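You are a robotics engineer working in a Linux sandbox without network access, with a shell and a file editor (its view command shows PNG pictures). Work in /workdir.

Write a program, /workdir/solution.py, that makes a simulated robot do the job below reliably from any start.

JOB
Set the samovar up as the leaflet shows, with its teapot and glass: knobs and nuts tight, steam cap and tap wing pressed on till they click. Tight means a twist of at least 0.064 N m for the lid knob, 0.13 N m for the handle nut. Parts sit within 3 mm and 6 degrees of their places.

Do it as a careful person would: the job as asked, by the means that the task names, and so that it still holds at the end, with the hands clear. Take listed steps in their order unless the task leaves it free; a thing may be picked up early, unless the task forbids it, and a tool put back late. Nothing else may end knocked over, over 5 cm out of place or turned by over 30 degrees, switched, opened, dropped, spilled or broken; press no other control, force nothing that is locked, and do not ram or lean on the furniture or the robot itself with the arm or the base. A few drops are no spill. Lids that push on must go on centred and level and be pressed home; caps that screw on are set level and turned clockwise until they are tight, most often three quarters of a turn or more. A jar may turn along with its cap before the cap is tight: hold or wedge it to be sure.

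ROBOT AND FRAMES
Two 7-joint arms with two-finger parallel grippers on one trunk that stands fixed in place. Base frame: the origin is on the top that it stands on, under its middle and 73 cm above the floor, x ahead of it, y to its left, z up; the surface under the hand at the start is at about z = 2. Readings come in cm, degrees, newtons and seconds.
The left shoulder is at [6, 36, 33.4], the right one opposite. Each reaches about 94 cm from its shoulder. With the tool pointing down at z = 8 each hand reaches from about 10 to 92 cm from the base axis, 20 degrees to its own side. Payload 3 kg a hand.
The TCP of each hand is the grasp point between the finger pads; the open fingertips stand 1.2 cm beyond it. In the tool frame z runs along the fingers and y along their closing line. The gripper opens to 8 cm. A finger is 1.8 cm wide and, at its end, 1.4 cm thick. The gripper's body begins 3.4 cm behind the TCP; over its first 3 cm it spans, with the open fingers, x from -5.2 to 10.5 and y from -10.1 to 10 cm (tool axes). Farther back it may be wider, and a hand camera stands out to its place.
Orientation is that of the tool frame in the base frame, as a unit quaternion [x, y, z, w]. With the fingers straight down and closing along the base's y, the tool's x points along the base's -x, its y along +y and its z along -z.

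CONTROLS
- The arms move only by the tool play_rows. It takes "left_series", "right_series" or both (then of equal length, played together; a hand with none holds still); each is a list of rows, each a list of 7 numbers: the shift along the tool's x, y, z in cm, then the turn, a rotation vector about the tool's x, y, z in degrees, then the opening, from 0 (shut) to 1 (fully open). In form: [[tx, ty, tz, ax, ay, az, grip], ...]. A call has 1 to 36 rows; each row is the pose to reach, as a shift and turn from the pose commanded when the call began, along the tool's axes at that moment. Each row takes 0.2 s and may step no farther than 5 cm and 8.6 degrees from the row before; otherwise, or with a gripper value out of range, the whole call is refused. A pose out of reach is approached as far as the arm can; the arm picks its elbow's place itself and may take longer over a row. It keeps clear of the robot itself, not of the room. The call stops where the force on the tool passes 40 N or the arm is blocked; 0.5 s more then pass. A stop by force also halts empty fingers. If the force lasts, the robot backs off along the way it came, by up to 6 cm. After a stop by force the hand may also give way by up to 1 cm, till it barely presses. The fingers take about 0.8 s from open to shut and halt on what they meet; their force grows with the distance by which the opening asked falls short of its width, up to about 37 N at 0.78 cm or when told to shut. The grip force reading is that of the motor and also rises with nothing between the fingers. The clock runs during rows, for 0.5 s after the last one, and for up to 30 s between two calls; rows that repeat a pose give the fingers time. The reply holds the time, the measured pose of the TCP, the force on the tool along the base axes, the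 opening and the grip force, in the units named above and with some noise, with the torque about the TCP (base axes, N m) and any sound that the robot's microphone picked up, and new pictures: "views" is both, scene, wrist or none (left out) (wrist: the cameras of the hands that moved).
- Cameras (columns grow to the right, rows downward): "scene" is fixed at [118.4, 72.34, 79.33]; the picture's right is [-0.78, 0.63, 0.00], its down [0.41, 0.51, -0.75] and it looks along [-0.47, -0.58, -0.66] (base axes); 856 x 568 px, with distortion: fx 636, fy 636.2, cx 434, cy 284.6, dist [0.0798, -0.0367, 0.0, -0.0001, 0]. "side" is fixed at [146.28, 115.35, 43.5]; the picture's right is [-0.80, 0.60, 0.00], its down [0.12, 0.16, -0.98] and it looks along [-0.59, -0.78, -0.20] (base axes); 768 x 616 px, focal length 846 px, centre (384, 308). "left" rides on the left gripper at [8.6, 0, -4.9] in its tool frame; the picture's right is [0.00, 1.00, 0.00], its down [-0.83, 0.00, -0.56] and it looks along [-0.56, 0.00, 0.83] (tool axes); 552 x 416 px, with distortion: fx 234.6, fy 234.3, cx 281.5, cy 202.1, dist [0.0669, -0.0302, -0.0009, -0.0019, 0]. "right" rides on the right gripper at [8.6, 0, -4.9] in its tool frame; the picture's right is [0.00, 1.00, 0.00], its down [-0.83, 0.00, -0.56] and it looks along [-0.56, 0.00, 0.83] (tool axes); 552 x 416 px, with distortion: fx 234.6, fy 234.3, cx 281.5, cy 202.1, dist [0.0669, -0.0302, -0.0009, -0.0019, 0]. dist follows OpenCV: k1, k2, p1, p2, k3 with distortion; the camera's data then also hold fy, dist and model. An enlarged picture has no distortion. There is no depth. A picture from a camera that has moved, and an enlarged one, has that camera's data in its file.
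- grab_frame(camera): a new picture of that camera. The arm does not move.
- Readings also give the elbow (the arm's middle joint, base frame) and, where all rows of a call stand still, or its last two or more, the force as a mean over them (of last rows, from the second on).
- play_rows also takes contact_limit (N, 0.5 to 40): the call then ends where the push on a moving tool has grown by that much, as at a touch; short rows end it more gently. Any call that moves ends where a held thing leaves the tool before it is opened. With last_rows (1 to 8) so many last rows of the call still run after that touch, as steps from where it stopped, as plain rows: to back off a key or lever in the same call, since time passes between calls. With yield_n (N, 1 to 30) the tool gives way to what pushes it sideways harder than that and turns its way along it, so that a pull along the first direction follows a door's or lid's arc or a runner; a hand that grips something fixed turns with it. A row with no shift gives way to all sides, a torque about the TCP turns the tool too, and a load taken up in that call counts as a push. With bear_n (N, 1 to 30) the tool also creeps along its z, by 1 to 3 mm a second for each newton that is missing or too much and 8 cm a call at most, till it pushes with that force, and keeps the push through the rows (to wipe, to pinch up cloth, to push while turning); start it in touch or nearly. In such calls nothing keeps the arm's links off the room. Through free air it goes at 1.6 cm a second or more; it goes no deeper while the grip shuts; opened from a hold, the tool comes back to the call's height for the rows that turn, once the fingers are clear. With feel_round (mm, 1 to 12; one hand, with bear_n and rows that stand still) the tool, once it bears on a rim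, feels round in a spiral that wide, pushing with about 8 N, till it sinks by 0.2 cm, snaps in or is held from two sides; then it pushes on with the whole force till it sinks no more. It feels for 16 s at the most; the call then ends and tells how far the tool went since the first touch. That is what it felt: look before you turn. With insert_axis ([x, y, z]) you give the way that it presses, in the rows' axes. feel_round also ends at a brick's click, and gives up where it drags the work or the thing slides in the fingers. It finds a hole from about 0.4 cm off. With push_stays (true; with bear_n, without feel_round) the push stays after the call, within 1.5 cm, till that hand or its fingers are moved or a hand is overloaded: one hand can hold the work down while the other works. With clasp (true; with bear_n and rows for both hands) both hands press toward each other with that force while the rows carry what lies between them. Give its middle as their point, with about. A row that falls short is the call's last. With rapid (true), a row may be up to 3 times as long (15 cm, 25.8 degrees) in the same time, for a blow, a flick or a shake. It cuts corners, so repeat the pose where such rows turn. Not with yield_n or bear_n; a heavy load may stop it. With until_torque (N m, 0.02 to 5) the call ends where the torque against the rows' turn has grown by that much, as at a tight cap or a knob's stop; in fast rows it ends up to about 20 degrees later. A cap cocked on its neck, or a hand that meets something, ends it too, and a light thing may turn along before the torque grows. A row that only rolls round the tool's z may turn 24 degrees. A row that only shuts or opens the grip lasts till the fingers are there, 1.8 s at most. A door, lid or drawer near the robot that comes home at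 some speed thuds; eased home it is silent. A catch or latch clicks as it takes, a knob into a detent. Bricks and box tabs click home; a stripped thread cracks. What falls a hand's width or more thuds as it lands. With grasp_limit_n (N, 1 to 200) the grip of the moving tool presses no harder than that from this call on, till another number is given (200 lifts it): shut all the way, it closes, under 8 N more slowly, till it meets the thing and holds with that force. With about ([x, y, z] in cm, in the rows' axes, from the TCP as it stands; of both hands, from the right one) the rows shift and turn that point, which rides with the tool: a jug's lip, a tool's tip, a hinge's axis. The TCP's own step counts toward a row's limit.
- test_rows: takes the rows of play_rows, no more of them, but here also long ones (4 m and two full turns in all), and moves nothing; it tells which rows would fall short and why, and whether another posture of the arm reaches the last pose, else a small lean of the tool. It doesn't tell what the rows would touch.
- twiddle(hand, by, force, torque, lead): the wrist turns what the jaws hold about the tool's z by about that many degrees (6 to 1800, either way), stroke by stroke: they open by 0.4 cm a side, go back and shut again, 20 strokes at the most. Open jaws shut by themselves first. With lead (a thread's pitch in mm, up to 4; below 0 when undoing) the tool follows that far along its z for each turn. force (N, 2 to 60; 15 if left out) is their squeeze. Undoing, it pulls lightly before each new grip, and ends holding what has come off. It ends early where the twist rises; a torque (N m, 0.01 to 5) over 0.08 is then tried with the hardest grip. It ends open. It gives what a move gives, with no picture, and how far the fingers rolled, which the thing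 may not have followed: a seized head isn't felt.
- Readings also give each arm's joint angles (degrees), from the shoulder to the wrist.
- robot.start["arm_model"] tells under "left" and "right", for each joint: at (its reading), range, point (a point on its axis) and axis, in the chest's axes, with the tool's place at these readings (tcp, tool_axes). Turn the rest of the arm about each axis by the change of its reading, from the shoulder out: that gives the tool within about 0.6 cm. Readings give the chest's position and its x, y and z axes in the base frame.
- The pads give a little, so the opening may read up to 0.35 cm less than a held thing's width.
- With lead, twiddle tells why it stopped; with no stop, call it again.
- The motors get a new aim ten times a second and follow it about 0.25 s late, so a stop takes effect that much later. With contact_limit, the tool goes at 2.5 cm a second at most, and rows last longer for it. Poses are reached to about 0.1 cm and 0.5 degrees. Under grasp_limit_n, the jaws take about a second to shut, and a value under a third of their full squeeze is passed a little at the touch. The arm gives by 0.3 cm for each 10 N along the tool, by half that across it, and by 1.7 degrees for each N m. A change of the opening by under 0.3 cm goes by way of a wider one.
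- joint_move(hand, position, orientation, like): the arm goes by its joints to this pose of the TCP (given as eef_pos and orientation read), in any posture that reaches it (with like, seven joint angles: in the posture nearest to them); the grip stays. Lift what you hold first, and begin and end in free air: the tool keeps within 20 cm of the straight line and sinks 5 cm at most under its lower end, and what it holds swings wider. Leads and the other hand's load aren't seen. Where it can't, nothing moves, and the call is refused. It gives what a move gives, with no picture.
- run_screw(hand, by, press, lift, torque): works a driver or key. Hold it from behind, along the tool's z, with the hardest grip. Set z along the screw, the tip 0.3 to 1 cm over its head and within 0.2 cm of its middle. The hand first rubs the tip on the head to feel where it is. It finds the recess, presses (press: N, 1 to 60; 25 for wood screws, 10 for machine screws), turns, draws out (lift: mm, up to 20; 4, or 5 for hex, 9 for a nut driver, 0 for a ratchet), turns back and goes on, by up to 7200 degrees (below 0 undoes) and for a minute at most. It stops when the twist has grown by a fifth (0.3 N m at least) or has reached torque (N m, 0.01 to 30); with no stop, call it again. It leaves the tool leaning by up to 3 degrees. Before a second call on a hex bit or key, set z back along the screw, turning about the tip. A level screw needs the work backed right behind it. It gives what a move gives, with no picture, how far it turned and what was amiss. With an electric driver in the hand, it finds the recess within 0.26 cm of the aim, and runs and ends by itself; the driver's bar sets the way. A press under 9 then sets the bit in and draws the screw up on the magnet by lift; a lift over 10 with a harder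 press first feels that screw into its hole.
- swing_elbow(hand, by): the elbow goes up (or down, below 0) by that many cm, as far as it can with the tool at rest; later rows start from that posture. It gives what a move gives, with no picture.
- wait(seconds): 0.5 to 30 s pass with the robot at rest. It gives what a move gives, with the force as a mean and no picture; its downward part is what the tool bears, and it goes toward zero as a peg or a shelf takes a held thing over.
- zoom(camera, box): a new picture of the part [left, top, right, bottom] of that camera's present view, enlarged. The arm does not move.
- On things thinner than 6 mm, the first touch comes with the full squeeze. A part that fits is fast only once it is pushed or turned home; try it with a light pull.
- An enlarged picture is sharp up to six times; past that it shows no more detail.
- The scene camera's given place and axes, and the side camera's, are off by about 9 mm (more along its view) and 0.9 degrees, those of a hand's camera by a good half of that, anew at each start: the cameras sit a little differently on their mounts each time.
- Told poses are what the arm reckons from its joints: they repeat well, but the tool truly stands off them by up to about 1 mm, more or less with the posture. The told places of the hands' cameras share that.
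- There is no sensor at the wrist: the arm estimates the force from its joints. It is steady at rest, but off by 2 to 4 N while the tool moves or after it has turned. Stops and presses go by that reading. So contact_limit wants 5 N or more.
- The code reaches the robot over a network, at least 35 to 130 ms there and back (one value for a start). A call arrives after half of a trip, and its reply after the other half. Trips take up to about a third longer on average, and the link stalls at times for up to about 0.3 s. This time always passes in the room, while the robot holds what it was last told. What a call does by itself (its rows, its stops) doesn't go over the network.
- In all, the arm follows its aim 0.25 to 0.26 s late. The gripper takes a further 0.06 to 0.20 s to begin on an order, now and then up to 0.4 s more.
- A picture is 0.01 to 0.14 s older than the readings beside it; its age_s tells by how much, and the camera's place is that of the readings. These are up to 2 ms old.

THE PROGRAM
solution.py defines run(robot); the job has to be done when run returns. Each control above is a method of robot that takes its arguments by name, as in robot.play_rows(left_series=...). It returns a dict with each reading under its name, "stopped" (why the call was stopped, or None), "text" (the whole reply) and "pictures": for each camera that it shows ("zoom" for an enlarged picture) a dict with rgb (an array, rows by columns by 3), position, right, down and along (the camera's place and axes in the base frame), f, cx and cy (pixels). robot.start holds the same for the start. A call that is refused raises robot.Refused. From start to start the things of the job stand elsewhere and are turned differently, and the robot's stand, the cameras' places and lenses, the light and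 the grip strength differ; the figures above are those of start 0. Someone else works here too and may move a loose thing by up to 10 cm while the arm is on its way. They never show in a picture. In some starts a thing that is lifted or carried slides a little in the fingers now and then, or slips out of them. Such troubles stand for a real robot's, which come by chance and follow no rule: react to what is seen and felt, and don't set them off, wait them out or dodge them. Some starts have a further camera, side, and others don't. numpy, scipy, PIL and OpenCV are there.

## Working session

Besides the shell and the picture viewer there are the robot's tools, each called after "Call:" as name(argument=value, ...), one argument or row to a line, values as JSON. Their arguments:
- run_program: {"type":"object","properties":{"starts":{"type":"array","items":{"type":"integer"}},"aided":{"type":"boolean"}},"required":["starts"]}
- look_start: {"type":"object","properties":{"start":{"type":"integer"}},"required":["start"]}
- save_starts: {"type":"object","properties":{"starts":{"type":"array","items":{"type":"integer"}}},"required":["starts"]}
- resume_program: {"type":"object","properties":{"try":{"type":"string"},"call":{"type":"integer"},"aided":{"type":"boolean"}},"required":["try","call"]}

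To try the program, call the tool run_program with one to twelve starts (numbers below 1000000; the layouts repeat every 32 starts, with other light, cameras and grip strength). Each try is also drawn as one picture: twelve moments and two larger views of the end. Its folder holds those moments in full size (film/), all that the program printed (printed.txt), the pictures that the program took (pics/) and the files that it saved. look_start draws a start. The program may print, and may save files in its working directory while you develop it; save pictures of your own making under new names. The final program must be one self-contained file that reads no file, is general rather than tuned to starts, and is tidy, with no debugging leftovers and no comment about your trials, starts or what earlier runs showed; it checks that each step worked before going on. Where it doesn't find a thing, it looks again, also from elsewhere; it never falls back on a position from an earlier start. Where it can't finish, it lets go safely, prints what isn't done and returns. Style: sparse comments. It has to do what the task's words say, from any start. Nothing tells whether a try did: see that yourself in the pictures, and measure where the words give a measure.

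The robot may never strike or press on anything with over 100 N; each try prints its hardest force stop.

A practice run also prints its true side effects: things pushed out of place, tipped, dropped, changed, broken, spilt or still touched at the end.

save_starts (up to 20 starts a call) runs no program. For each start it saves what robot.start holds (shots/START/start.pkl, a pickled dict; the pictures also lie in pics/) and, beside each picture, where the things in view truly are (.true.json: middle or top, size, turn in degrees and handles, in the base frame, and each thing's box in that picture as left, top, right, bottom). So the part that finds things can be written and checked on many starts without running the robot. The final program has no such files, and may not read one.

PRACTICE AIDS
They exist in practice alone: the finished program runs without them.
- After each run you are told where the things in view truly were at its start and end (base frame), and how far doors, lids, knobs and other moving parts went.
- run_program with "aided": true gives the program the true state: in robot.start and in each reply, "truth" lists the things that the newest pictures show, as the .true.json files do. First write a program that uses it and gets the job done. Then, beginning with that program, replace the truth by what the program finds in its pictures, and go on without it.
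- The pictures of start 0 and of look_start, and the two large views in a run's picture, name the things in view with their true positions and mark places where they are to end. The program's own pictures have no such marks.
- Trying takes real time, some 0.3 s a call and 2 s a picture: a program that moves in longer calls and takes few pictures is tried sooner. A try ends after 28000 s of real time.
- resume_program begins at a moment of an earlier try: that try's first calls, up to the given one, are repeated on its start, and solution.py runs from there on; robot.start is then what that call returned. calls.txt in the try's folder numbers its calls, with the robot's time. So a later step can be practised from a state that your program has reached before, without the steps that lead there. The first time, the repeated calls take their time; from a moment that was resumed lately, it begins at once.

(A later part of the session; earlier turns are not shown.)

```bash
cd /workdir; cat src/k_job.py
```

```text
# ---------------------------------------------------------------- the job

class Job(Cell):
    def __init__(self, robot):
        super().__init__(robot)
        self.surveyed, self.failed, self.origin = False, None, None

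    def mate(self, step):
        return self.scene.named(step.mate)[0]

    def seat(self, step):
        return pose(self.body.T[:3, :3], apply(self.mate(step).T, step.seat))

    def mouth(self, step):
        return apply(self.seat(step), step.mouth[0] * level(np.arange(0, 360, 30.0)) + UP * (step.mouth[1] + 0.15))

    def place(self, step):
        """Where the seat belongs, which is elsewhere only if the lid has turned."""
        return pose(self.body.T[:3, :3], self.mate(step).T[:3, 3]) @ pose(p=step.seat)

    def misfit(self, thing, step):
        """How far a thing is beside and above its place, and by how many degrees it leans or is turned."""
        T = inv(self.place(step)) @ thing.T
        turn = np.abs(wrap(heading(T[:3, 0]) - np.array(step.facings))).min() * bool(thing.shape.trim)
        return np.array([norm(T[:2, 3]), T[2, 3], np.hypot(thing.tilt, turn)])

    def on_post(self, T, step):
        offset = T[:3, 3] - self.seat(step)[:3, 3]
        return PERCH[step.name] and norm(offset[:2]) < 0.45 and offset[2] < PERCH[step.name] + 0.25 and tilt(T) < 25

    def direct_plan(self, step):
        """A function that gives a planner's best way from a pose straight to the step's seat."""
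        mouth = self.mouth(step)
        seats = shifted(self.seat(step), UP * LET_GO[step.name]) @ pose(rot("z", np.array(step.facings)))
        threaded = step.name in THREADS

        @remembered
        def extra(planner, arm, tool):
            hidden = 1 - self.in_sight(arm, shifted(tool, UP * (step.entry + 2)), mouth, planner.thing)
            return 1.5 * hidden + (max(300 / max(np.ptp(planner.swing(arm, tool)), 1) - 2.5, 0) if threaded else 0)

        def direct(planner, T=seats[0]):
            goals = [(0, goal) for goal in ([T] if threaded and self.on_post(T, step) else seats)]
            choices = grasps(step.name, T, [0] if threaded else range(-30, 31, 6), 1)
            return planner.best(T, choices, lambda grasp: goals, 14, extra)

        return direct

    def choose(self, step):
        """The next move for this step: its part to the seat or to a better spot, or another thing out of the way."""
        scene, direct = self.scene, self.direct_plan(step)
        loose = [t for t in scene.things if t.loose]
        things = [t for t in loose if t.name == step.name]
        things = [t for t in things if self.misfit(t, step)[0] < 2] or things
        for ignored in ([], loose):
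            planners = [Planner(scene, self.arms, t, *ignored) for t in things]
            plan = cheapest(p.towards(p.thing.T, direct, 0) for p in planners)
            if (not plan or plan.cost > 6) and direct(planners[0]):
                plan = cheapest(p.towards(p.thing.T, direct) for p in planners)
            if plan:
                return self.clearing(plan) if ignored else plan
        return self.making_room(step, things[0])

    def clearing(self, plan):
        """A plan that moves the loose thing which is most in the way of another plan."""
        def room(thing):
            obstacles = Obstacles(self.scene, thing.cloud)
            return min(min(obstacles.hand_gap(tool, hand_boxes(plan.grasp.opening, 6)), obstacles.arm_gap(plan.arm, plan.arm.chain.solve(tool)[0]))
                       for tool in np.array([plan.thing.T, plan.goal]) @ plan.grasp.tool)

        return self.removal(min((t for t in self.scene.things if t.loose and t is not plan.thing), key=room))

    def removal(self, thing):
        plan = Planner(self.scene, self.arms, thing).aside(thing.T, [thing.T] * 9)
        if not plan:
            raise Trouble(f"the {thing.name} is in the way")
        return plan

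    def swept(self, goal):
        """The things that the tray would meet on its way to the goal."""
        way = inv(between(self.body.T, goal, np.linspace(0.2, 1, 5)))
        return [t for t in self.scene.things if t is not self.body and not t.fitted
                and any(self.body.shape.covers(apply(back, t.cloud), 0.7).any() for back in way)]

    def sliding(self, goal):
        """A plan that slides the samovar to the goal by the ring on its tray."""
        body, motion = self.body, goal @ inv(self.body.T)
        here, there = (Planner(scene, self.arms, copy.copy(body)) for scene in (self.scene, self.scene.supposing(motion)))
        way = unit((goal - body.T)[:3] @ [*RING, 0, 1])

        def extra(planner, arm, tool):
            return there.cost(arm, motion @ tool, 6.5, 0) + 20 * norm(np.cross(way, tool[:3, 1])) ** 2

        plan = here.best(body.T, grasps("body", body.T, range(-60, 61, 10)), lambda grasp: [(0, body.T)], 20, extra)
        return plan and plan._replace(thing=body, goal=goal, final=False)

    def making_room(self, step, thing):
        """Where the samovar keeps the arms from the part or from its seat: a plan that shifts it, or what hinders that."""
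        lever, ring = self.body.T[:3, :3] @ [RING[0] - 1.5, RING[1], 0], apply(self.body.T, [*RING, 0])
        best, trial = (np.inf, None, []), copy.copy(self)
        for length, bearing in itertools.product((4, 7, 10), range(0, 360, 30)):
            pull = length * level(bearing)
            # Pulled off its centre of mass, the tray turns by about this much of its own accord.
            motion = pose(rot("z", 0.15 * np.cross(lever, pull)[2]), ring + pull) @ pose(p=-ring)
            goal = motion @ self.body.T
            met, x = self.swept(goal), apply(goal, self.body.shape.cloud)[:, 0]
            cost = 1.5 * length + 4 * len(met)
            if cost + 5 < best[0] and all(t.loose for t in met) and x.min() > 44 and x.max() < 90:
                trial.scene = self.scene.supposing(motion, *met)
                planner = Planner(trial.scene, self.arms, thing)
                seating = trial.direct_plan(step)(planner)
                fetching = seating and planner.aside(thing.T)
                plan = fetching and self.sliding(goal)
                if plan:
                    best = min(best, (cost + seating.cost + fetching.cost + plan.cost / 2, plan, met), key=lambda option: option[0])
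        if not best[1]:
            raise Trouble(f"no hand can get the {step.name} to its place")
        return self.removal(best[2][0]) if best[2] else best[1]

    def homing(self):
        """A plan that slides the samovar back if it was shifted by more than a little."""
        middles = [[0, 0, 0], [5, 0, 0]]
        if norm(apply(self.body.T, middles) - apply(self.home, middles)).max() < 4.4:
            return None
        met = [t for t in self.swept(self.home) if t.loose]
        return self.removal(met[0]) if met else self.sliding(self.home)

    def measure(self, thing, views):
        """Fits a thing's pose to close views, also from higher up and upside down. Gives whether each view bears it out."""
        shape, others, spin = alone(thing.shape), self.scene.others(thing), 20 / thing.shape.radius * bool(thing.shape.trim)
        before = thing.T  #DBG
        fits = [fit(shape, T, views, freedom(0.15, [4, 4, spin], T[:3, :3]), 0.5, others)
                for T in (thing.T, shifted(thing.T, 0.5 * UP), thing.T @ thing.shape.flip)]
        evidence = [max(support - 0.25, 0) * sum(len(sight(view, thing.shape, T, others)[0]) for view in views) for T, support in fits]
        thing.T = fits[np.argmax(np.multiply(evidence, [1, 0.95, 0.85]))][0]
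        if thing.tilt > 5:
            thing.T, _ = fit(shape, thing.T, views, freedom(0.15, [4, 4, spin], thing.T[:3, :3]), 0.5, others)
        raw = thing.tilt  #DBG
        self.scene.settle(thing)
        if thing.tilt < 0.1:
            thing.T, _ = fit(shape, thing.T, views, freedom([0.1, 0.1, 0.07], [0, 0, spin / 3]), 0.25, others, 2)
        supports = [fit(shape, thing.T, [view], freedom(0.02), 0.12, others, 1)[1] for view in views]
        note("measure", thing.name, vec(inv(before) @ thing.T), "at", thing.T[:3, 3], "tilt", raw, "sup", np.array(supports), [int(e) for e in evidence], views=views, things=[thing])  #DBG
        thing.credit = float(min(filter(None, supports), default=0.0) > 0.27)
        return thing.credit > 0

    def measure_mate(self, step, views, thing):
        """Corrects the mate's pose. Gives False where the views should show it and do not."""
        mate = self.mate(step)
        free = freedom([0.15, 0.15, 0.08], [0, 0, 10 / mate.shape.radius * bool(mate.shape.trim)])
        T, support = fit(alone(mate.shape), mate.T, views, free, 0.5, self.scene.others(mate, thing))
        note("mate", mate.name, apply(T, step.seat) - apply(mate.T, step.seat), vec(inv(mate.T) @ T)[5], "sup", support, views=views, things=[Thing(mate.name, T)])  #DBG
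        if support > 0.25:
            mate.T = shifted(T, UP * (mate.T[2, 3] - T[2, 3]))
        return not 0 < support <= 0.25

    def measure_hold(self, arm):
        """Corrects where the load sits in the fingers, across the camera's line of sight."""
        thing = arm.load
        thing.T = arm.tool @ arm.hold
        view = arm.view(thing.cloud, 0.6)
        free = freedom([0.15, 0.05, 0.15], [1, 3, 2 * bool(thing.shape.trim)], arm.tool[:3, :3])
        T, support = fit(alone(thing.shape), thing.T, [view], free, 0.5, self.scene.others(thing))
        ray = unit(thing.middle - view.eye)
        slide = apply(T, thing.shape.middle) - thing.middle
        if norm(np.cross(slide, ray)) < 0.2:
            T = shifted(T, -ray * dot(slide, ray))
        note("hold", float(dot(slide, ray)), vec(inv(arm.tool) @ T @ inv(arm.hold)), "gap", arm.gap, "sup", support, views=[view], things=[Thing(thing.name, T)])  #DBG
        if support < 0.25:
            raise Trouble(f"the {thing.name} has shifted in the fingers")
        arm.hold = inv(arm.tool) @ T

    def take(self, plan):
        """Looks at the thing closely and grips it. Gives False where what it saw calls for another plan."""
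        thing, arm, grasp = plan.thing, plan.arm, plan.grasp
        arm.opening = grasp.opening
        standoff = np.clip(2.5 - apply(inv(grasp.tool), thing.shape.cloud)[:, 2].min(), 4, 6)
        tool, axis = thing.T @ grasp.tool, thing.T[:3, 2]
        if not self.measure(thing, self.approach(arm, backed(tool, standoff), tool, thing.cloud, thing)):
            raise Trouble(f"the {thing.name} is not where it was")
        planner, tool = Planner(self.scene, self.arms, thing), thing.T @ grasp.tool
        boxes = hand_boxes(grasp.opening - 0.3, standoff)
        sunk = max(0.07 - planner.obstacles.above_ground(tool, boxes), 0)
        tool = shifted(tool, UP * sunk)
        if sunk > 0.2 or angle(axis, thing.T[:3, 2]) > 15 or planner.obstacles.hand_gap(tool, boxes) < 0.05:
            note("replan", sunk)  #DBG
            return False
        self.grip(plan, tool, standoff - 0.5)
        hold = inv(arm.tool) @ thing.T
        arm.load, arm.hold = thing, shifted(hold, [0, -apply(hold, grasp.tool[:3, 3])[1], 0])
        return True

    def grip(self, plan, tool, standoff):
        thing, arm, grasp = plan.thing, plan.arm, plan.grasp
        arm.reach(backed(tool, standoff))
        for _ in range(3):
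            if not arm.move(tool, step=0.5, contact_limit=9)["stopped"]:
                break
        if norm(arm.tool[:3, 3] - tool[:3, 3]) > 0.3:
            raise Trouble(f"the fingers were held up on their way to the {thing.name}")
        arm.jaws(0, 20 if thing.name == "glass" else 200)
        note("took", vec(inv(tool) @ arm.tool), "gap", arm.gap - grasp.width, "f", arm.force)  #DBG
        if not -0.45 < arm.gap - grasp.width < 0.25:
            raise Trouble(f"the fingers missed the {thing.name}")

    def slide(self, plan):
        arm, grasp, step = plan.arm, plan.grasp, next(step for step in STEPS if step.name == "holder")
        arm.opening, tool = grasp.opening, self.body.T @ grasp.tool
        self.surveyed = False
        if self.measure_mate(step, self.approach(arm, backed(tool, 4.5), tool, self.mouth(step)), None):
            start, end = shifted(np.array([self.body.T, plan.goal]) @ grasp.tool, -0.1 * UP)
            self.grip(plan, start, 4)
            arm.move(end, step=0.3, contact_limit=32)
            note("slid", vec(inv(end) @ arm.tool), arm.force, arm.gap, "expect", plan.goal[:2, 3], heading(plan.goal[:3, 0]))  #DBG
            done = 1 - norm((end - arm.tool)[:3, 3]) / norm((end - start)[:3, 3])
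            self.scene.slide(between(self.body.T, plan.goal, done) @ inv(self.body.T))
            arm.jaws(grasp.opening)
            arm.move(shifted(arm.tool, 4 * UP), step=1.5)

    def lift(self, arm, height=1.5):
        """Raises the load, unless a light pull shows it to be fast."""
        raised = shifted(arm.tool, height * UP)
        for _ in range(0 if arm.load.fast else 3):
            before = arm.tool[2, 3]
            stop = arm.move(raised, step=0.4, contact_limit=12)["stopped"]
            if not stop:
                return True
            note("lift stop", arm.tool[2, 3] - before, arm.force)  #DBG
            if arm.tool[2, 3] - before < 0.6:
                break
        return False

    def lower(self, arm, goal, beyond):
        """Lets the load down onto the goal till it bears. Gives how far above the goal it stays."""
        for _ in range(4):
            before = arm.tool[2, 3]
            stop = arm.move(shifted(goal, -beyond * UP) @ inv(arm.hold), step=0.2, contact_limit=6)["stopped"]
            note("lower", vec(inv(goal) @ arm.tool @ arm.hold), "f", arm.force, "gap", arm.gap, bool(stop))  #DBG
            above = (arm.tool @ arm.hold)[2, 3] - goal[2, 3]
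            if not stop or above < 0.1 or before - arm.tool[2, 3] < 0.1:
                break
        return above

    def let_go(self, arm, away=UP):
        arm.load.T, arm.load = arm.tool @ arm.hold, None
        if arm.opening == 0:
            arm.jaws(arm.gap + 0.9)
        arm.reach(shifted(arm.tool, 4 * away), step=1.5)

    def set_down(self, arm, goal):
        thing = arm.load
        self.go(arm, shifted(goal, 2 * UP) @ inv(arm.hold))
        arm.reach(shifted(goal, 0.9 * UP) @ inv(arm.hold))
        self.lower(arm, goal, 0.15)
        self.let_go(arm, -arm.tool[:3, 2])
        self.scene.drop(thing)

    def insert(self, arm, step, spin):
        """Brings the load over its mate, measures both and lets it down onto its seat."""
        thing, slack = arm.load, max(PERCH[step.name] + 0.22, min(step.entry / 2, 0.5))
        for trial in range(3):
            work = self.seat(step) @ spin @ inv(arm.hold)
            if not self.measure_mate(step, self.approach(arm, shifted(work, UP * (step.entry + 2)), work, self.mouth(step)), thing):
                raise Moved(f"the {step.mate} is not where it was")
            self.measure_hold(arm)
            goal = shifted(self.seat(step) @ spin, UP * LET_GO[step.name])
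            for height in (1.2, 0.5):
                arm.reach(shifted(self.seat(step) @ spin, UP * (step.entry + height)) @ inv(arm.hold))
            above = self.lower(arm, goal, 0 if LET_GO[step.name] else 0.35)
            if above > max(slack, step.entry - 0.5 - LET_GO[step.name]):
                down = (arm.tool[:3, :3].T @ -UP).round(4).tolist()
                arm.play([arm.tool] * 2, bear_n=8, feel_round=3, insert_axis=down)
                above = self.lower(arm, pose(goal[:3, :3], (*(arm.tool @ arm.hold)[:2, 3], goal[2, 3])), 0 if LET_GO[step.name] else 0.35)
            if above < slack or not self.lift(arm, step.entry + 1.5 - above):
                return
        raise Trouble(f"the {step.name} does not go onto the {step.mate}")

    def press(self, arm):
        for force in (15, 22, 30):
            if not arm.load.fast:
                arm.move(shifted(arm.tool, -1.3 * UP), step=0.1, contact_limit=force)
                note("press", force, arm.tool[:3, 3], arm.force)  #DBG

    def tighten(self, arm, step):
        """Runs the load down its thread, stroke by stroke within the hand's room, and turns on till the twist is felt."""
        thing, (pitch, length, twist) = arm.load, THREADS[step.name]
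        home = shifted(arm.tool, -UP * pitch * max(length - thing.screwed, 0) / 360)
        low, high = Planner(self.scene, self.arms, thing).swing(arm, home)
        high = min(high, max(low + 160, 80))
        low, room, arm.opening = max(low, high - 160), high, 2.7
        if step.name in G["lazy"]: arm.stroke(room, arm.tool); return True  #DBG
        limit = max(thing.screwed, length) + 500
        while thing.screwed < limit and high - low > 10:
            turn = np.clip(length - 40 - thing.screwed, 0, room)
            thing.screwed += turn
            if room > 10 and not turn:
                reply = arm.call("twiddle", hand=arm.hand, by=room, force=250 * twist, torque=twist, lead=10 * pitch)
                thing.screwed += max(reply.get("fingers rolled", 0), 10)
                note("tighten", low, high, thing.screwed, reply["stopped"], reply.get("strokes"), arm.force)  #DBG
                if reply["stopped"]:
                    return "torque asked for" in reply["stopped"]
            arm.stroke(turn, backed(home, pitch * max(length - thing.screwed, 0) / 360) @ pose(rot("z", low)))
            room = high - low
        return False

    def verify(self, arm, thing, step):
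        """Whether the part is seen in its place."""
        thing.T = pose(align(thing.T[:3, 2], UP) @ thing.T[:3, :3], (*thing.T[:2, 3], self.seat(step)[2, 3]))
        views = [arm.view(thing.cloud, 1.2)]
        self.go(arm, self.vantage(arm, arm.tool, thing.cloud[::40], thing))
        views.append(arm.view(thing.cloud, 1.2))
        if not self.measure(thing, views):
            thing.credit = float(thing.fast)
            raise Trouble(f"the {step.name} is not seen on the {step.mate}")
        if step.mate == "lid" or self.misfit(thing, step)[0] > 0.2:
            self.measure_mate(step, views, None)
        misfit = self.misfit(thing, step)
        if step.name in G["lazy"]: misfit[1] -= PERCH[step.name]  #DBG
        note("VERIFY", step.name, misfit)  #DBG
        if (np.abs(misfit) > [0.27, 0.27, 4.5]).any():
            return False
        thing.T = shifted(thing.T, -misfit[1] * UP)
        return True

    def fit_part(self, plan, step):
        arm, thing = plan.arm, plan.thing
        spin = pose(self.seat(step)[:3, :3].T @ plan.goal[:3, :3])
        if not (thing.fast or self.on_post(thing.T, step)) and self.lift(arm):
            self.insert(arm, step, spin)
        elif step.mate == "lid":
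            arm.move(shifted(arm.tool, (self.place(step) - thing.T)[:3, 3] * [1, 1, 0]), step=0.2)
        elif thing.shape.trim:
            arm.move(pose(plan.goal[:3, :3], thing.T[:3, 3]) @ inv(arm.hold))
        if step.name in CLICKING:
            self.press(arm)
        elif step.name in THREADS and not thing.fast:
            thing.fast = self.tighten(arm, step)
        self.let_go(arm)
        thing.fitted = self.verify(arm, thing, step) and (thing.fast or not PERCH[step.name])

    def free_hand(self, arm):
        """Puts down whatever the hand still holds, and lifts the hand clear."""
        if arm.load and arm.opening == 0 and self.lift(arm):
            arm.load.T, tool = arm.tool @ arm.hold, inv(arm.hold)
            grasp = Grasp(tool, arm.gap + 0.1, np.degrees(np.arctan2(tool[2, 0], -tool[2, 2])), 0)
            planner = Planner(self.scene, self.arms, arm.load)
            _, goal = planner.delivery(arm, grasp, planner.rests)
            self.set_down(arm, self.origin if goal is None else goal)
        elif arm.load:
            self.let_go(arm)
        else:
            arm.jaws(min(arm.gap + 0.9, 8))
            arm.move(backed(arm.tool, 4), step=1.5)

    def prepare(self):
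        for arm in self.arms:
            if not arm.calibrate():
                self.park(arm)
                arm.calibrate()

    def regain(self, name):
        """Frees the hand and looks again after a failed move, and makes sure that the named part is known."""
        if self.failed:
            self.free_hand(self.failed.arm)
            self.look_around(self.failed.thing.middle, 15)
            self.surveyed &= not self.scene.lacks(self.failed.thing.name)
            self.failed = None
        while not self.surveyed or name and not any(t.loose for t in self.scene.named(name)):
            if self.sweeps > 9:
                raise Trouble(f"the {name or 'samovar'} was not found")
            self.survey()
            self.surveyed = self.sweeps > 1 or not any(map(self.scene.lacks, SHAPES))

    def carry_out(self, plan, step):
        """Gives whether the step's part is now in its place."""
        self.failed, self.origin = plan, plan.thing.T
        dbg_plan(plan)  #DBG
        poses = [(plan.arm.hand, T @ plan.grasp.tool) for T in (plan.thing.T, plan.goal)]
        self.scene.mishaps.append(poses[0])
        if plan.thing is self.body:
            self.slide(plan)
            self.scene.mishaps.pop()
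        elif self.take(plan):
            self.scene.mishaps[-1] = poses[1]
            if plan.final:
                self.fit_part(plan, step)
            else:
                self.lift(plan.arm)
                self.set_down(plan.arm, plan.goal)
            if plan.thing.fitted or not plan.final:
                self.scene.mishaps.pop()
        self.failed = None
        return plan.thing.fitted

    def install(self, step):
        fitted = False
        for _ in range(16):
            if _ >= G["tries"]: raise Trouble("debug limit")  #DBG
            try:
                self.regain(None if fitted else step.name)
                dbg_step(self, step)  #DBG
                plan = self.homing() if fitted else self.choose(step)
                if not plan:
                    return
                fitted |= self.carry_out(plan, step)
            except Trouble as trouble:
                print(f"{trouble}; looking again")
                self.surveyed &= bool(self.failed) and not isinstance(trouble, Moved)
        if not fitted:
            raise Trouble(f"the {step.name} could not be fitted")


def run(robot):
    cv2.setNumThreads(1)
    job, left = Job(robot), list(STEPS)
    job, left = dbg_start(robot, job, left)  #DBG
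    try:
        if not job.sweeps:  #DBG
            job.prepare()
        while left:
            job.install(left[0])
            left.pop(0)
    except Trouble as trouble:
        print(f"Stopped: {trouble}. Not done: {', '.join(step.name for step in left)}.")
    for arm in sorted(job.arms, key=lambda arm: not arm.load):
        with contextlib.suppress(Trouble):
            if arm.load:
                job.free_hand(arm)
            job.park(arm)
    dbg_end(job)  #DBG
```

```bash
cd /workdir; cat src/a_head.py src/b_shapes.py src/c_parts.py
```

```text
"""Assembles the samovar, its teapot and its glass in the order of the leaflet. Units: cm, degrees, newtons."""
import collections
import contextlib
import copy
import functools
import itertools

import cv2
import numpy as np
from scipy.spatial import ConvexHull, cKDTree
from scipy.spatial.transform import Rotation

HANDS = ("right", "left")
UP = np.array([0.0, 0.0, 1.0])
DOWN = np.diag([-1.0, 1.0, -1.0])


# ---------------------------------------------------------------- geometry

def unit(v):
    v = np.asarray(v, float)
    return v / np.maximum(np.linalg.norm(v, axis=-1, keepdims=True), 1e-9)


def dot(a, b):
    return (a * b).sum(-1)


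def norm(v):
    return np.linalg.norm(v, axis=-1)


def wrap(degrees):
    return (degrees + 180) % 360 - 180


def rot(axis, degrees):
    axis = np.eye(3)["xyz".index(axis)] if isinstance(axis, str) else unit(axis)
    K, a = np.cross(np.eye(3), axis), np.radians(degrees)[..., None, None]
    return np.eye(3) + np.sin(a) * K + (1 - np.cos(a)) * (K @ K)


def rotvec(R):
    return np.degrees(Rotation.from_matrix(R).as_rotvec())


def pose(R=None, p=(0, 0, 0)):
    R = np.eye(3) if R is None else R
    T = np.zeros(np.broadcast_shapes(R.shape[:-2], np.shape(p)[:-1]) + (4, 4))
    T[..., :3, :3], T[..., :3, 3], T[..., 3, 3] = R, p, 1
    return T


def shifted(T, d):
    return pose(T[..., :3, :3], T[..., :3, 3] + d)


def inv(T):
    return np.linalg.inv(T)


def apply(T, P):
    return np.asarray(P, float) @ T[:3, :3].T + T[:3, 3]


def angle(a, b):
    return np.degrees(np.arccos(np.clip(dot(unit(a), unit(b)), -1, 1)))


def tilt(T):
    return angle(T[:3, 2], UP)


def heading(v):
    return np.degrees(np.arctan2(v[1], v[0]))


def level(degrees):
    a = np.radians(degrees)
    return np.stack([np.cos(a), np.sin(a), np.zeros_like(a)], -1)


def align(a, b):
    """The least rotation that takes direction a to direction b."""
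    axis = np.cross(a, b)
    return rot(axis if norm(axis) > 1e-9 else np.cross(a, [0.6, 0.8, 0.01]), angle(a, b))


def along_line(points, step):
    """Evenly spread points on a polyline, with its direction at each."""
    points = np.asarray(points, float)
    legs = np.diff(points, axis=0)
    ends = np.cumsum(norm(legs))
    count = max(1, round(ends[-1] / step))
    s = (np.arange(count) + 0.5) * ends[-1] / count
    i = np.searchsorted(ends, s)
    return points[i + 1] - unit(legs)[i] * (ends[i] - s)[:, None], unit(legs)[i]


def grid(*axes):
    return np.stack(np.meshgrid(*axes, indexing="ij"), -1).reshape(-1, len(axes)).astype(float)
# ---------------------------------------------------------------- solids

class Outline:
    """A filled polygon, shrunk a little so that points on its border count as outside."""

    def __init__(self, polygon):
        self.origin = polygon.min(0) - 0.1
        self.cell = 0.02
        size = np.ceil((polygon.max(0) + 0.1 - self.origin) / self.cell).astype(int)
        mask = np.zeros(size[::-1], np.uint8)
        cv2.fillPoly(mask, [np.round((polygon - self.origin) / self.cell).astype(np.int32)], 1)
        self.mask = cv2.erode(mask, np.ones((3, 3), np.uint8)) > 0

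    def holds(self, a, b):
        i = np.clip((b - self.origin[1]) / self.cell + 0.5, 0, self.mask.shape[0] - 1).astype(int)
        j = np.clip((a - self.origin[0]) / self.cell + 0.5, 0, self.mask.shape[1] - 1).astype(int)
        return self.mask[i, j]


class Lathe:
    """A counter-clockwise (radius, height) profile turned about an upright axis."""

    def __init__(self, profile, at=(0, 0, 0)):
        self.profile, self.at = np.array(profile, float), np.array(at, float)
        self.legs = np.roll(self.profile, -1, 0) - self.profile
        self.normals = unit(self.legs[:, ::-1] * [1, -1])
        self.sharp = angle(self.normals, np.roll(self.normals, 1, 0)) > 30
        self.outline = Outline(self.profile - np.outer(self.profile[:, 0] == 0, [0.1, 0]))

    def holds(self, P):
        P = P - self.at
        return self.outline.holds(np.hypot(P[:, 0], P[:, 1]), P[:, 2])

    def circles(self, profile, step):
        counts = np.maximum(2 * np.pi * profile[:, 0] / step, 5).round().astype(int)
        i = np.repeat(np.arange(len(profile)), counts)
        radial = level(np.concatenate([(np.arange(n) + 0.5) * 360 / n for n in counts]))
        return i, radial, radial * profile[i, :1] + UP * profile[i, 1:] + self.at

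    def surface(self, step):
        rings = np.vstack([along_line([*self.profile, self.profile[0]], step)[0], self.profile[self.sharp]])
        return self.circles(rings, step)[2]

    def edges(self, eye, step):
        i, radial, P = self.circles(self.profile, step)
        towards = np.c_[dot(eye - P, radial), (eye - P)[:, 2]]
        front, behind = dot(towards, self.normals[i]) > 0, dot(towards, self.normals[i - 1]) > 0
        keep = ((front != behind) | (front & self.sharp[i])) & (self.profile[i, 0] > 0)
        found = [(P[keep], np.cross(UP, radial[keep]))]
        e = eye - self.at
        for (r, z), (dr, dz), (nr, nz) in zip(self.profile, self.legs, self.normals):
            over, under = nr * r - nz * (e[2] - z), nr * norm(e[:2])
            if abs(over) < abs(under) and 2 * r + dr > 0:
                for side in (1, -1):
                    d = level(heading(e) + side * np.degrees(np.arccos(over / under)))
                    found.append(along_line(self.at + [d * r + UP * z, d * (r + dr) + UP * (z + dz)], step))
        return found


class Pipe:
    """A round bar along a path of (x, z, radius) in the plane y = 0."""

    def __init__(self, path):
        path = np.array(path, float)
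        self.path = np.c_[path[:, 0], np.zeros(len(path)), path[:, 1:]]
        self.beads = along_line(self.path, 0.15)[0]
        self.tree = cKDTree(self.beads[:, :3])

    def holds(self, P):
        d, i = self.tree.query(P)
        return d < self.beads[i, 3] - 0.03

    def surface(self, step):
        beads, D = along_line(self.path, step)
        across = unit(np.cross(D[:, :3], [0, 1, 0]))
        return np.vstack([beads[:, :3] + beads[:, 3:] * (c * across + [0, s, 0]) for c, s, _ in level(np.arange(0, 360, 45.0))])

    def edges(self, eye, step):
        beads, D = along_line(self.path, step)
        side = unit(np.cross(D[:, :3], eye - beads[:, :3])) * beads[:, 3:]
        return [(beads[:, :3] + side, D[:, :3]), (beads[:, :3] - side, D[:, :3])]


class Slab:
    """A polygon drawn out from low to high along the last of three axes."""

    def __init__(self, polygon, low, high, axes="xyz"):
        self.polygon, self.low, self.high = np.array(polygon, float), low, high
        self.axes = np.eye(3)[["xyz".index(a) for a in axes]]
        self.outline = Outline(self.polygon)
        legs = np.roll(self.polygon, -1, 0) - self.polygon
        self.corners = self.polygon[angle(legs, np.roll(legs, 1, 0)) > 50]

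    def holds(self, P):
        P = P @ self.axes.T
        return self.outline.holds(P[:, 0], P[:, 1]) & (P[:, 2] > self.low + 0.02) & (P[:, 2] < self.high - 0.02)

    def loop(self, height, step):
        return along_line(np.array([(*p, height) for p in [*self.polygon, self.polygon[0]]]) @ self.axes, step)

    def surface(self, step):
        (a0, b0), (a1, b1) = self.polygon.min(0), self.polygon.max(0)
        faces = grid(np.arange(a0, a1, step), np.arange(b0, b1, step), [self.low, self.high])
        heights = np.linspace(self.low, self.high, 2 + int((self.high - self.low) / step))
        return np.vstack([faces[self.outline.holds(faces[:, 0], faces[:, 1])] @ self.axes, *[self.loop(h, step)[0] for h in heights]])

    def edges(self, eye, step):
        posts = [along_line(np.array([(*p, self.low), (*p, self.high)]) @ self.axes, step) for p in self.corners]
        return [self.loop(self.low, step), self.loop(self.high, step), *posts]


class Shape:
    """A rigid thing made of solids. Its origin is the middle of its foot and z is its axis."""

    def __init__(self, *solids, clear=False, step=0.35):
        self.solids, self.clear = solids, clear
        self.core = tuple(s for s in solids if isinstance(s, Lathe) and not s.at.any())
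        self.trim = tuple(s for s in solids if s not in self.core)
        clouds = [s.surface(step) for s in solids]
        self.boxes = [(c.min(0) - 0.15, c.max(0) + 0.15) for c in clouds]
        self.hulls = [ConvexHull(c) for c in clouds]
        self.cloud = np.vstack(clouds)
        self.low, self.high = self.cloud.min(0), self.cloud.max(0)
        self.height = self.high[2]
        self.middle = UP * self.height / 2
        self.foot = self.cloud[self.cloud[:, 2] < 0.05, 0].max()
        self.radius = norm(self.cloud - self.middle).max()
        self.flip = pose(rot("x", 180), 2 * self.middle)

    def holds(self, P):
        inside = np.zeros(len(P), bool)
        for solid, (low, high) in zip(self.solids, self.boxes):
            near = np.flatnonzero(((P > low) & (P < high)).all(1))
            inside[near] |= solid.holds(P[near])
        return inside

    def wraps(self, P):
        """Which of the points lie in a solid or its hollow."""
        return np.any([(P @ hull.equations[:, :3].T + hull.equations[:, 3] < 0).all(1) for hull in self.hulls], 0)

    def hides(self, P, eye):
        """Which of the points this shape hides from the eye."""
        rays = unit(eye - P) + 1e-9
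        t0, t1 = (self.low - 0.1 - P) / rays, (self.high + 0.1 - P) / rays
        near = np.maximum(np.minimum(t0, t1).max(1), 0)
        far = np.minimum(np.maximum(t0, t1).min(1), norm(eye - P))
        counts = np.maximum((far - near) / 0.13, 0).astype(int)
        i = np.repeat(np.arange(len(P)), counts)
        t = near[i] + 0.13 * (np.arange(len(i)) - (np.cumsum(counts) - counts)[i] + 0.5)
        return np.bincount(i, self.holds(P[i] + rays[i] * t[:, None]), len(P)) > 0

    def edges(self, eye, step, solids=None):
        """Points on the outline and creases that the eye sees, and the direction of the edge at each."""
        P, D = map(np.vstack, zip(*[e for s in solids or self.solids for e in s.edges(eye, step)]))
        seen = np.ones(len(P), bool) if self.clear else ~self.hides(P, eye)
        return P[seen], D[seen]


class Deck(Shape):
    """A shape whose first solid is a flat sheet that other things can stand on."""

    def __init__(self, *solids):
        super().__init__(*solids, step=0.6)
        self.sheet = solids[0]
        self.cloud = self.cloud[~self.covers(self.cloud, -0.1) | (self.cloud[:, 2] > self.sheet.high + 0.01)]

    def covers(self, P, margin=0.0):
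        low, high = self.sheet.polygon.min(0) - margin, self.sheet.polygon.max(0) + margin
        x, y = P[..., 0], P[..., 1]
        return (x > low[0]) & (x < high[0]) & (y > low[1]) & (y < high[1]) & (margin > 0 or self.sheet.outline.holds(x, y))


def turned(*profile, at=(0, 0, 0)):
    return Lathe([(0, profile[0][1]), *profile, (0, profile[-1][1])], at)


def oblong(x0, x1, y0, y1, corner=0.0):
    centres = [(x1 - corner, y1 - corner), (x0 + corner, y1 - corner), (x0 + corner, y0 + corner), (x1 - corner, y0 + corner)]
    arc = np.linspace(0, 90, 7 if corner else 1)
    return [c + corner * level(90 * k + a)[:2] for k, c in enumerate(centres) for a in arc]
# ---------------------------------------------------------------- the samovar's parts

# The body's x runs along the tap, the lid's towards its vent, the teapot's and the holder's towards the handle.
ROD, TAP, RING, VENT, STUD = 10.2, 10.0, (14.0, 5.82), 4.4, 4.6

SHAPES = {
    "peg mat": Deck(
        Slab(oblong(-16, 16, -10.5, 10.5), 0, 0.8),
        turned((1.5, 0.8), (1.5, 2), at=(2.6, -5.9, 0)),
        *[turned((0.2, 0.8), (0.2, 1.6), at=(6.8, y, 0)) for y in (1.2, 7)]),
    "cup mat": Deck(
        Slab(oblong(-16, 16, -10.5, 10.5), 0, 0.8),
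        Lathe([(0.65, 0.8), (1, 0.8), (1, 3), (0.65, 3)], (5.1, -7.3, 0))),
    "body": Deck(
        Slab(oblong(-8, 18, -9.5, 9.5, 3), 0, 0.6),
        Slab(oblong(-4.5, 4.5, -4.5, 4.5), 0.6, 1.8),
        turned((3.9, 1.8), (3.9, 2), (2.55, 3.1), (2.35, 4.3), (3, 5.3), (4.8, 6.4), (6.1, 8), (6.8, 10), (7, 12), (6.9, 14),
               (6.5, 15.2), (5.9, 16.1), (5.9, 16.5), (5.5, 16.5), (5.5, 16.1), (6.4, 14), (6.6, 12), (6.3, 10), (5.6, 8.2),
               (4.4, 7), (3.4, 6.6), (2.57, 6.6), (2.57, 5.8)),
        Lathe([(1.97, 5.8), (2.57, 5.8), (2.57, 8.8), (2.37, 8.8), (1.97, 8.4)]),
        Lathe([(2.22, 0.6), (2.72, 0.6), (2.72, 1.27), (2.42, 1.27), (2.22, 1.07)], (*RING, 0)),
        turned((0.8, 6.7), (1.15, 7), (1.15, 9.8), (0.82, 9.8), (0.65, 9.62), (0.65, 7.4), at=(TAP, 0, 0)),
        Pipe([(6.2, 8.5, 0.65), (9, 8.5, 0.65)]),
        Pipe([(11, 8.5, 0.55), (11.9, 8.5, 0.55), (12.6, 8.3, 0.55), (13.05, 7.8, 0.55), (13.2, 7.1, 0.55), (13.2, 6, 0.55)]),
        Slab(oblong(-0.7, 0.7, 6.9, 11.1), 11.25, 11.75),
        Slab(oblong(-0.7, 0.7, -11.1, -6.9), 11.25, 11.75),
        *[turned((0.28, 11.75), (0.28, 16.7), (0.2, 16.8), at=(0, y, 0)) for y in (ROD, -ROD)]),
    "tube": Shape(Lathe([(1.65, 0), (1.9, 0), (1.9, 15), (1.65, 15)]), step=0.5),
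    "lid": Shape(
        Lathe([(2.2, 0.8), (4.9, 0.8), (4.9, 0), (5.25, 0.3), (5.25, 0.8), (6, 0.8), (6, 1.2), (2.4, 1.2), (2.4, 2.8), (2, 2.8), (2, 1)]),
        turned((0.4, 1.2), (0.4, 1.77), (0.25, 1.9), at=(VENT, 0, 0)),
        *[turned((0.25, 1.2), (0.25, 1.94), (0.14, 2.04), at=(0, y, 0)) for y in (STUD, -STUD)],
        step=0.5),
    "cap": Shape(turned((0.42, 0.7), (0.42, 0.12), (0.54, 0), (0.85, 0), (0.85, 1.2), (0.55, 1.5))),
    "knob": Shape(turned((0.3, 0.8), (0.3, 0.12), (0.42, 0), (0.7, 0), (0.7, 0.85), (0.95, 1.1), (0.95, 2.1), (0.65, 2.4))),
    "grip": Shape(Lathe([(0.48, 0), (0.9, 0), (1.17, 1.6), (1.17, 2.4), (0.9, 4), (0.48, 4)])),
    "nut": Shape(turned((0.35, 1.1), (0.35, 0.12), (0.47, 0), (0.93, 0), (0.93, 1.4), (0.55, 1.8))),
    "spindle": Shape(turned((0.42, 0), (0.6, 0.18), (0.6, 2.1), (0.95, 2.1), (0.95, 3.3), (0.35, 3.3), (0.35, 4), (0.25, 4.1))),
    "wing": Shape(
        turned((0.4, 0.8), (0.4, 0), (0.95, 0), (0.95, 1.2)),
        Slab([(0.65, 1.2), (1.55, 2.55), (1, 3.55), (0, 4.05), (-1, 3.55), (-1.55, 2.55), (-0.65, 1.2)], -0.25, 0.25, "yzx")),
    "crown": Shape(Lathe([(2, 0), (2.43, 0), (2.43, 1.65), (2.85, 2.9), (2.9, 3.8), (2.55, 3.8), (2.35, 3.6), (2.35, 2.9),
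                          (2.05, 1.6), (1.5, 1.6), (1.5, 1.4), (2, 1.4)])),
    "teapot": Shape(
        turned((2.25, 0), (2.25, 0.6), (3.2, 0.9), (4, 2.6), (3.9, 3.7), (2.6, 6.1), (2.6, 7), (2.2, 7), (2.2, 6.1), (3.5, 3.6),
               (3.5, 2.6), (2.9, 1.3), (2.4, 1)),
        Pipe([(3.1, 5.2, 0.4), (5, 5.5, 0.4), (5.9, 5.05, 0.4), (6.2, 4.1, 0.4), (6.05, 2.9, 0.4), (5.4, 2.35, 0.4), (3.6, 2, 0.4)]),
        Pipe([(-3.7, 2.8, 0.8), (-5, 3.45, 0.65), (-5.5, 4.3, 0.55), (-6.15, 6, 0.42)]),
        step=0.5),
    "strainer": Shape(turned((1.85, 0), (2.07, 0.2), (2.07, 4.05), (2.6, 4.05), (2.6, 4.4), (1.97, 4.4), (1.82, 4.25), (1.82, 0.3))),
    "potlid": Shape(turned((1.5, 0), (1.7, 0.2), (1.7, 0.6), (2.5, 0.6), (2.5, 0.9), (1.7, 1.35), (0.55, 1.7), (0.7, 1.9),
                           (0.7, 2.8), (0.4, 3.1))),
    "holder": Shape(
        turned((2.1, 0), (2.1, 3.2), (1.85, 3.08), (1.85, 0.52)),
        Pipe([(2.1, 2.75, 0.2), (3.4, 3.3, 0.2), (3.85, 3, 0.2), (3.95, 2.3, 0.2), (3.73, 1.6, 0.2), (3.3, 1.3, 0.2), (2.1, 1.02, 0.2)])),
    "glass": Shape(turned((1.75, 0), (1.78, 2), (1.58, 3.6), (1.62, 4.4), (2.2, 7.2)), clear=True),
}
PAIRS = ("grip", "knob", "nut")
REVERSIBLE = ("tube", "grip")

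# The leaflet's steps: the part, its mate, its seat in the mate's frame, how far above the seat it meets the mate,
# the radius and height of the mouth or post that it meets, and the ways it may face in the body's frame.
Step = collections.namedtuple("Step", "name mate seat entry mouth facings", defaults=[range(0, 360, 10)])
STEPS = [
    Step("tube", "body", (0, 0, 5.8), 3.0, (2.3, 3.0)),
    Step("lid", "tube", (0, 0, 9.95), 4.3, (1.9, 5.1), (0,)),
    Step("cap", "lid", (VENT, 0, 1.2), 0.7, (0.5, 0.7)),
    *[Step("knob", "lid", (0, y, 1.2), 0.85, (0.5, 0.85)) for y in (-STUD, STUD)],
    *[Step("grip", "body", (0, y, 11.8), 5.0, (0.5, 5.0)) for y in (-ROD, ROD)],
    *[Step("nut", "body", (0, y, 15.8), 1.0, (0.9, 1.0)) for y in (-ROD, ROD)],
    Step("spindle", "body", (TAP, 0, 7.7), 2.1, (1.0, 2.1)),
    Step("wing", "spindle", (0, 0, 3.38), 0.8, (0.9, 0.8), (0, 180)),
    Step("crown", "tube", (0, 0, 13.6), 1.4, (1.9, 1.4)),
    Step("teapot", "crown", (0, 0, 3.2), 0.6, (2.7, 0.6), (90,)),
    Step("strainer", "teapot", (0, 0, 3.0), 4.0, (2.4, 4.0)),
    Step("potlid", "strainer", (0, 0, 3.75), 0.65, (2.3, 0.65)),
    Step("holder", "body", (*RING, 0.6), 0.7, (2.6, 0.7), (90,)),
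    Step("glass", "holder", (0, 0, 0.52), 2.7, (2.0, 2.7)),
]
# How far above its seat a fastener comes to rest before it is turned or pressed.
PERCH = collections.defaultdict(float, cap=0.15, wing=0.2, knob=0.28, nut=0.66)
# A thread's pitch, its length in degrees, and the twist that it is tightened to.
THREADS = {"knob": (0.08, 1080, 0.1), "nut": (0.1, 2160, 0.15)}
CLICKING = ("cap", "wing")
# The fingers reach below the strainer's brim, so it is let go this far above its seat.
LET_GO = collections.defaultdict(float, strainer=0.5)

# One finger in the tool's axes, with the face of its pad at y = 0.
FINGERTIP = [(-0.58, 0.87), (0.9, 0.87), (1.02, 0.78), (1.02, -0.78), (0.9, -0.87), (-0.58, -0.87)]
FINGER = Shape(
    Slab(FINGERTIP, 0, 0.925, "zxy"),
    Slab(FINGERTIP, 0.925, 1.42, "zxy"),
    Slab([(0.78, -0.64), (1.51, -0.64), (2.563, -2.25), (2.563, -4.4), (1.774, -4.4), (1.774, -2.26)], -0.96, 0.96, "yzx"),
    Slab([(1.3, -2.28), (1.774, -2.28), (1.774, -4.4), (1.18, -4.4), (1.18, -2.4)], -0.96, 0.96, "yzx"))
```

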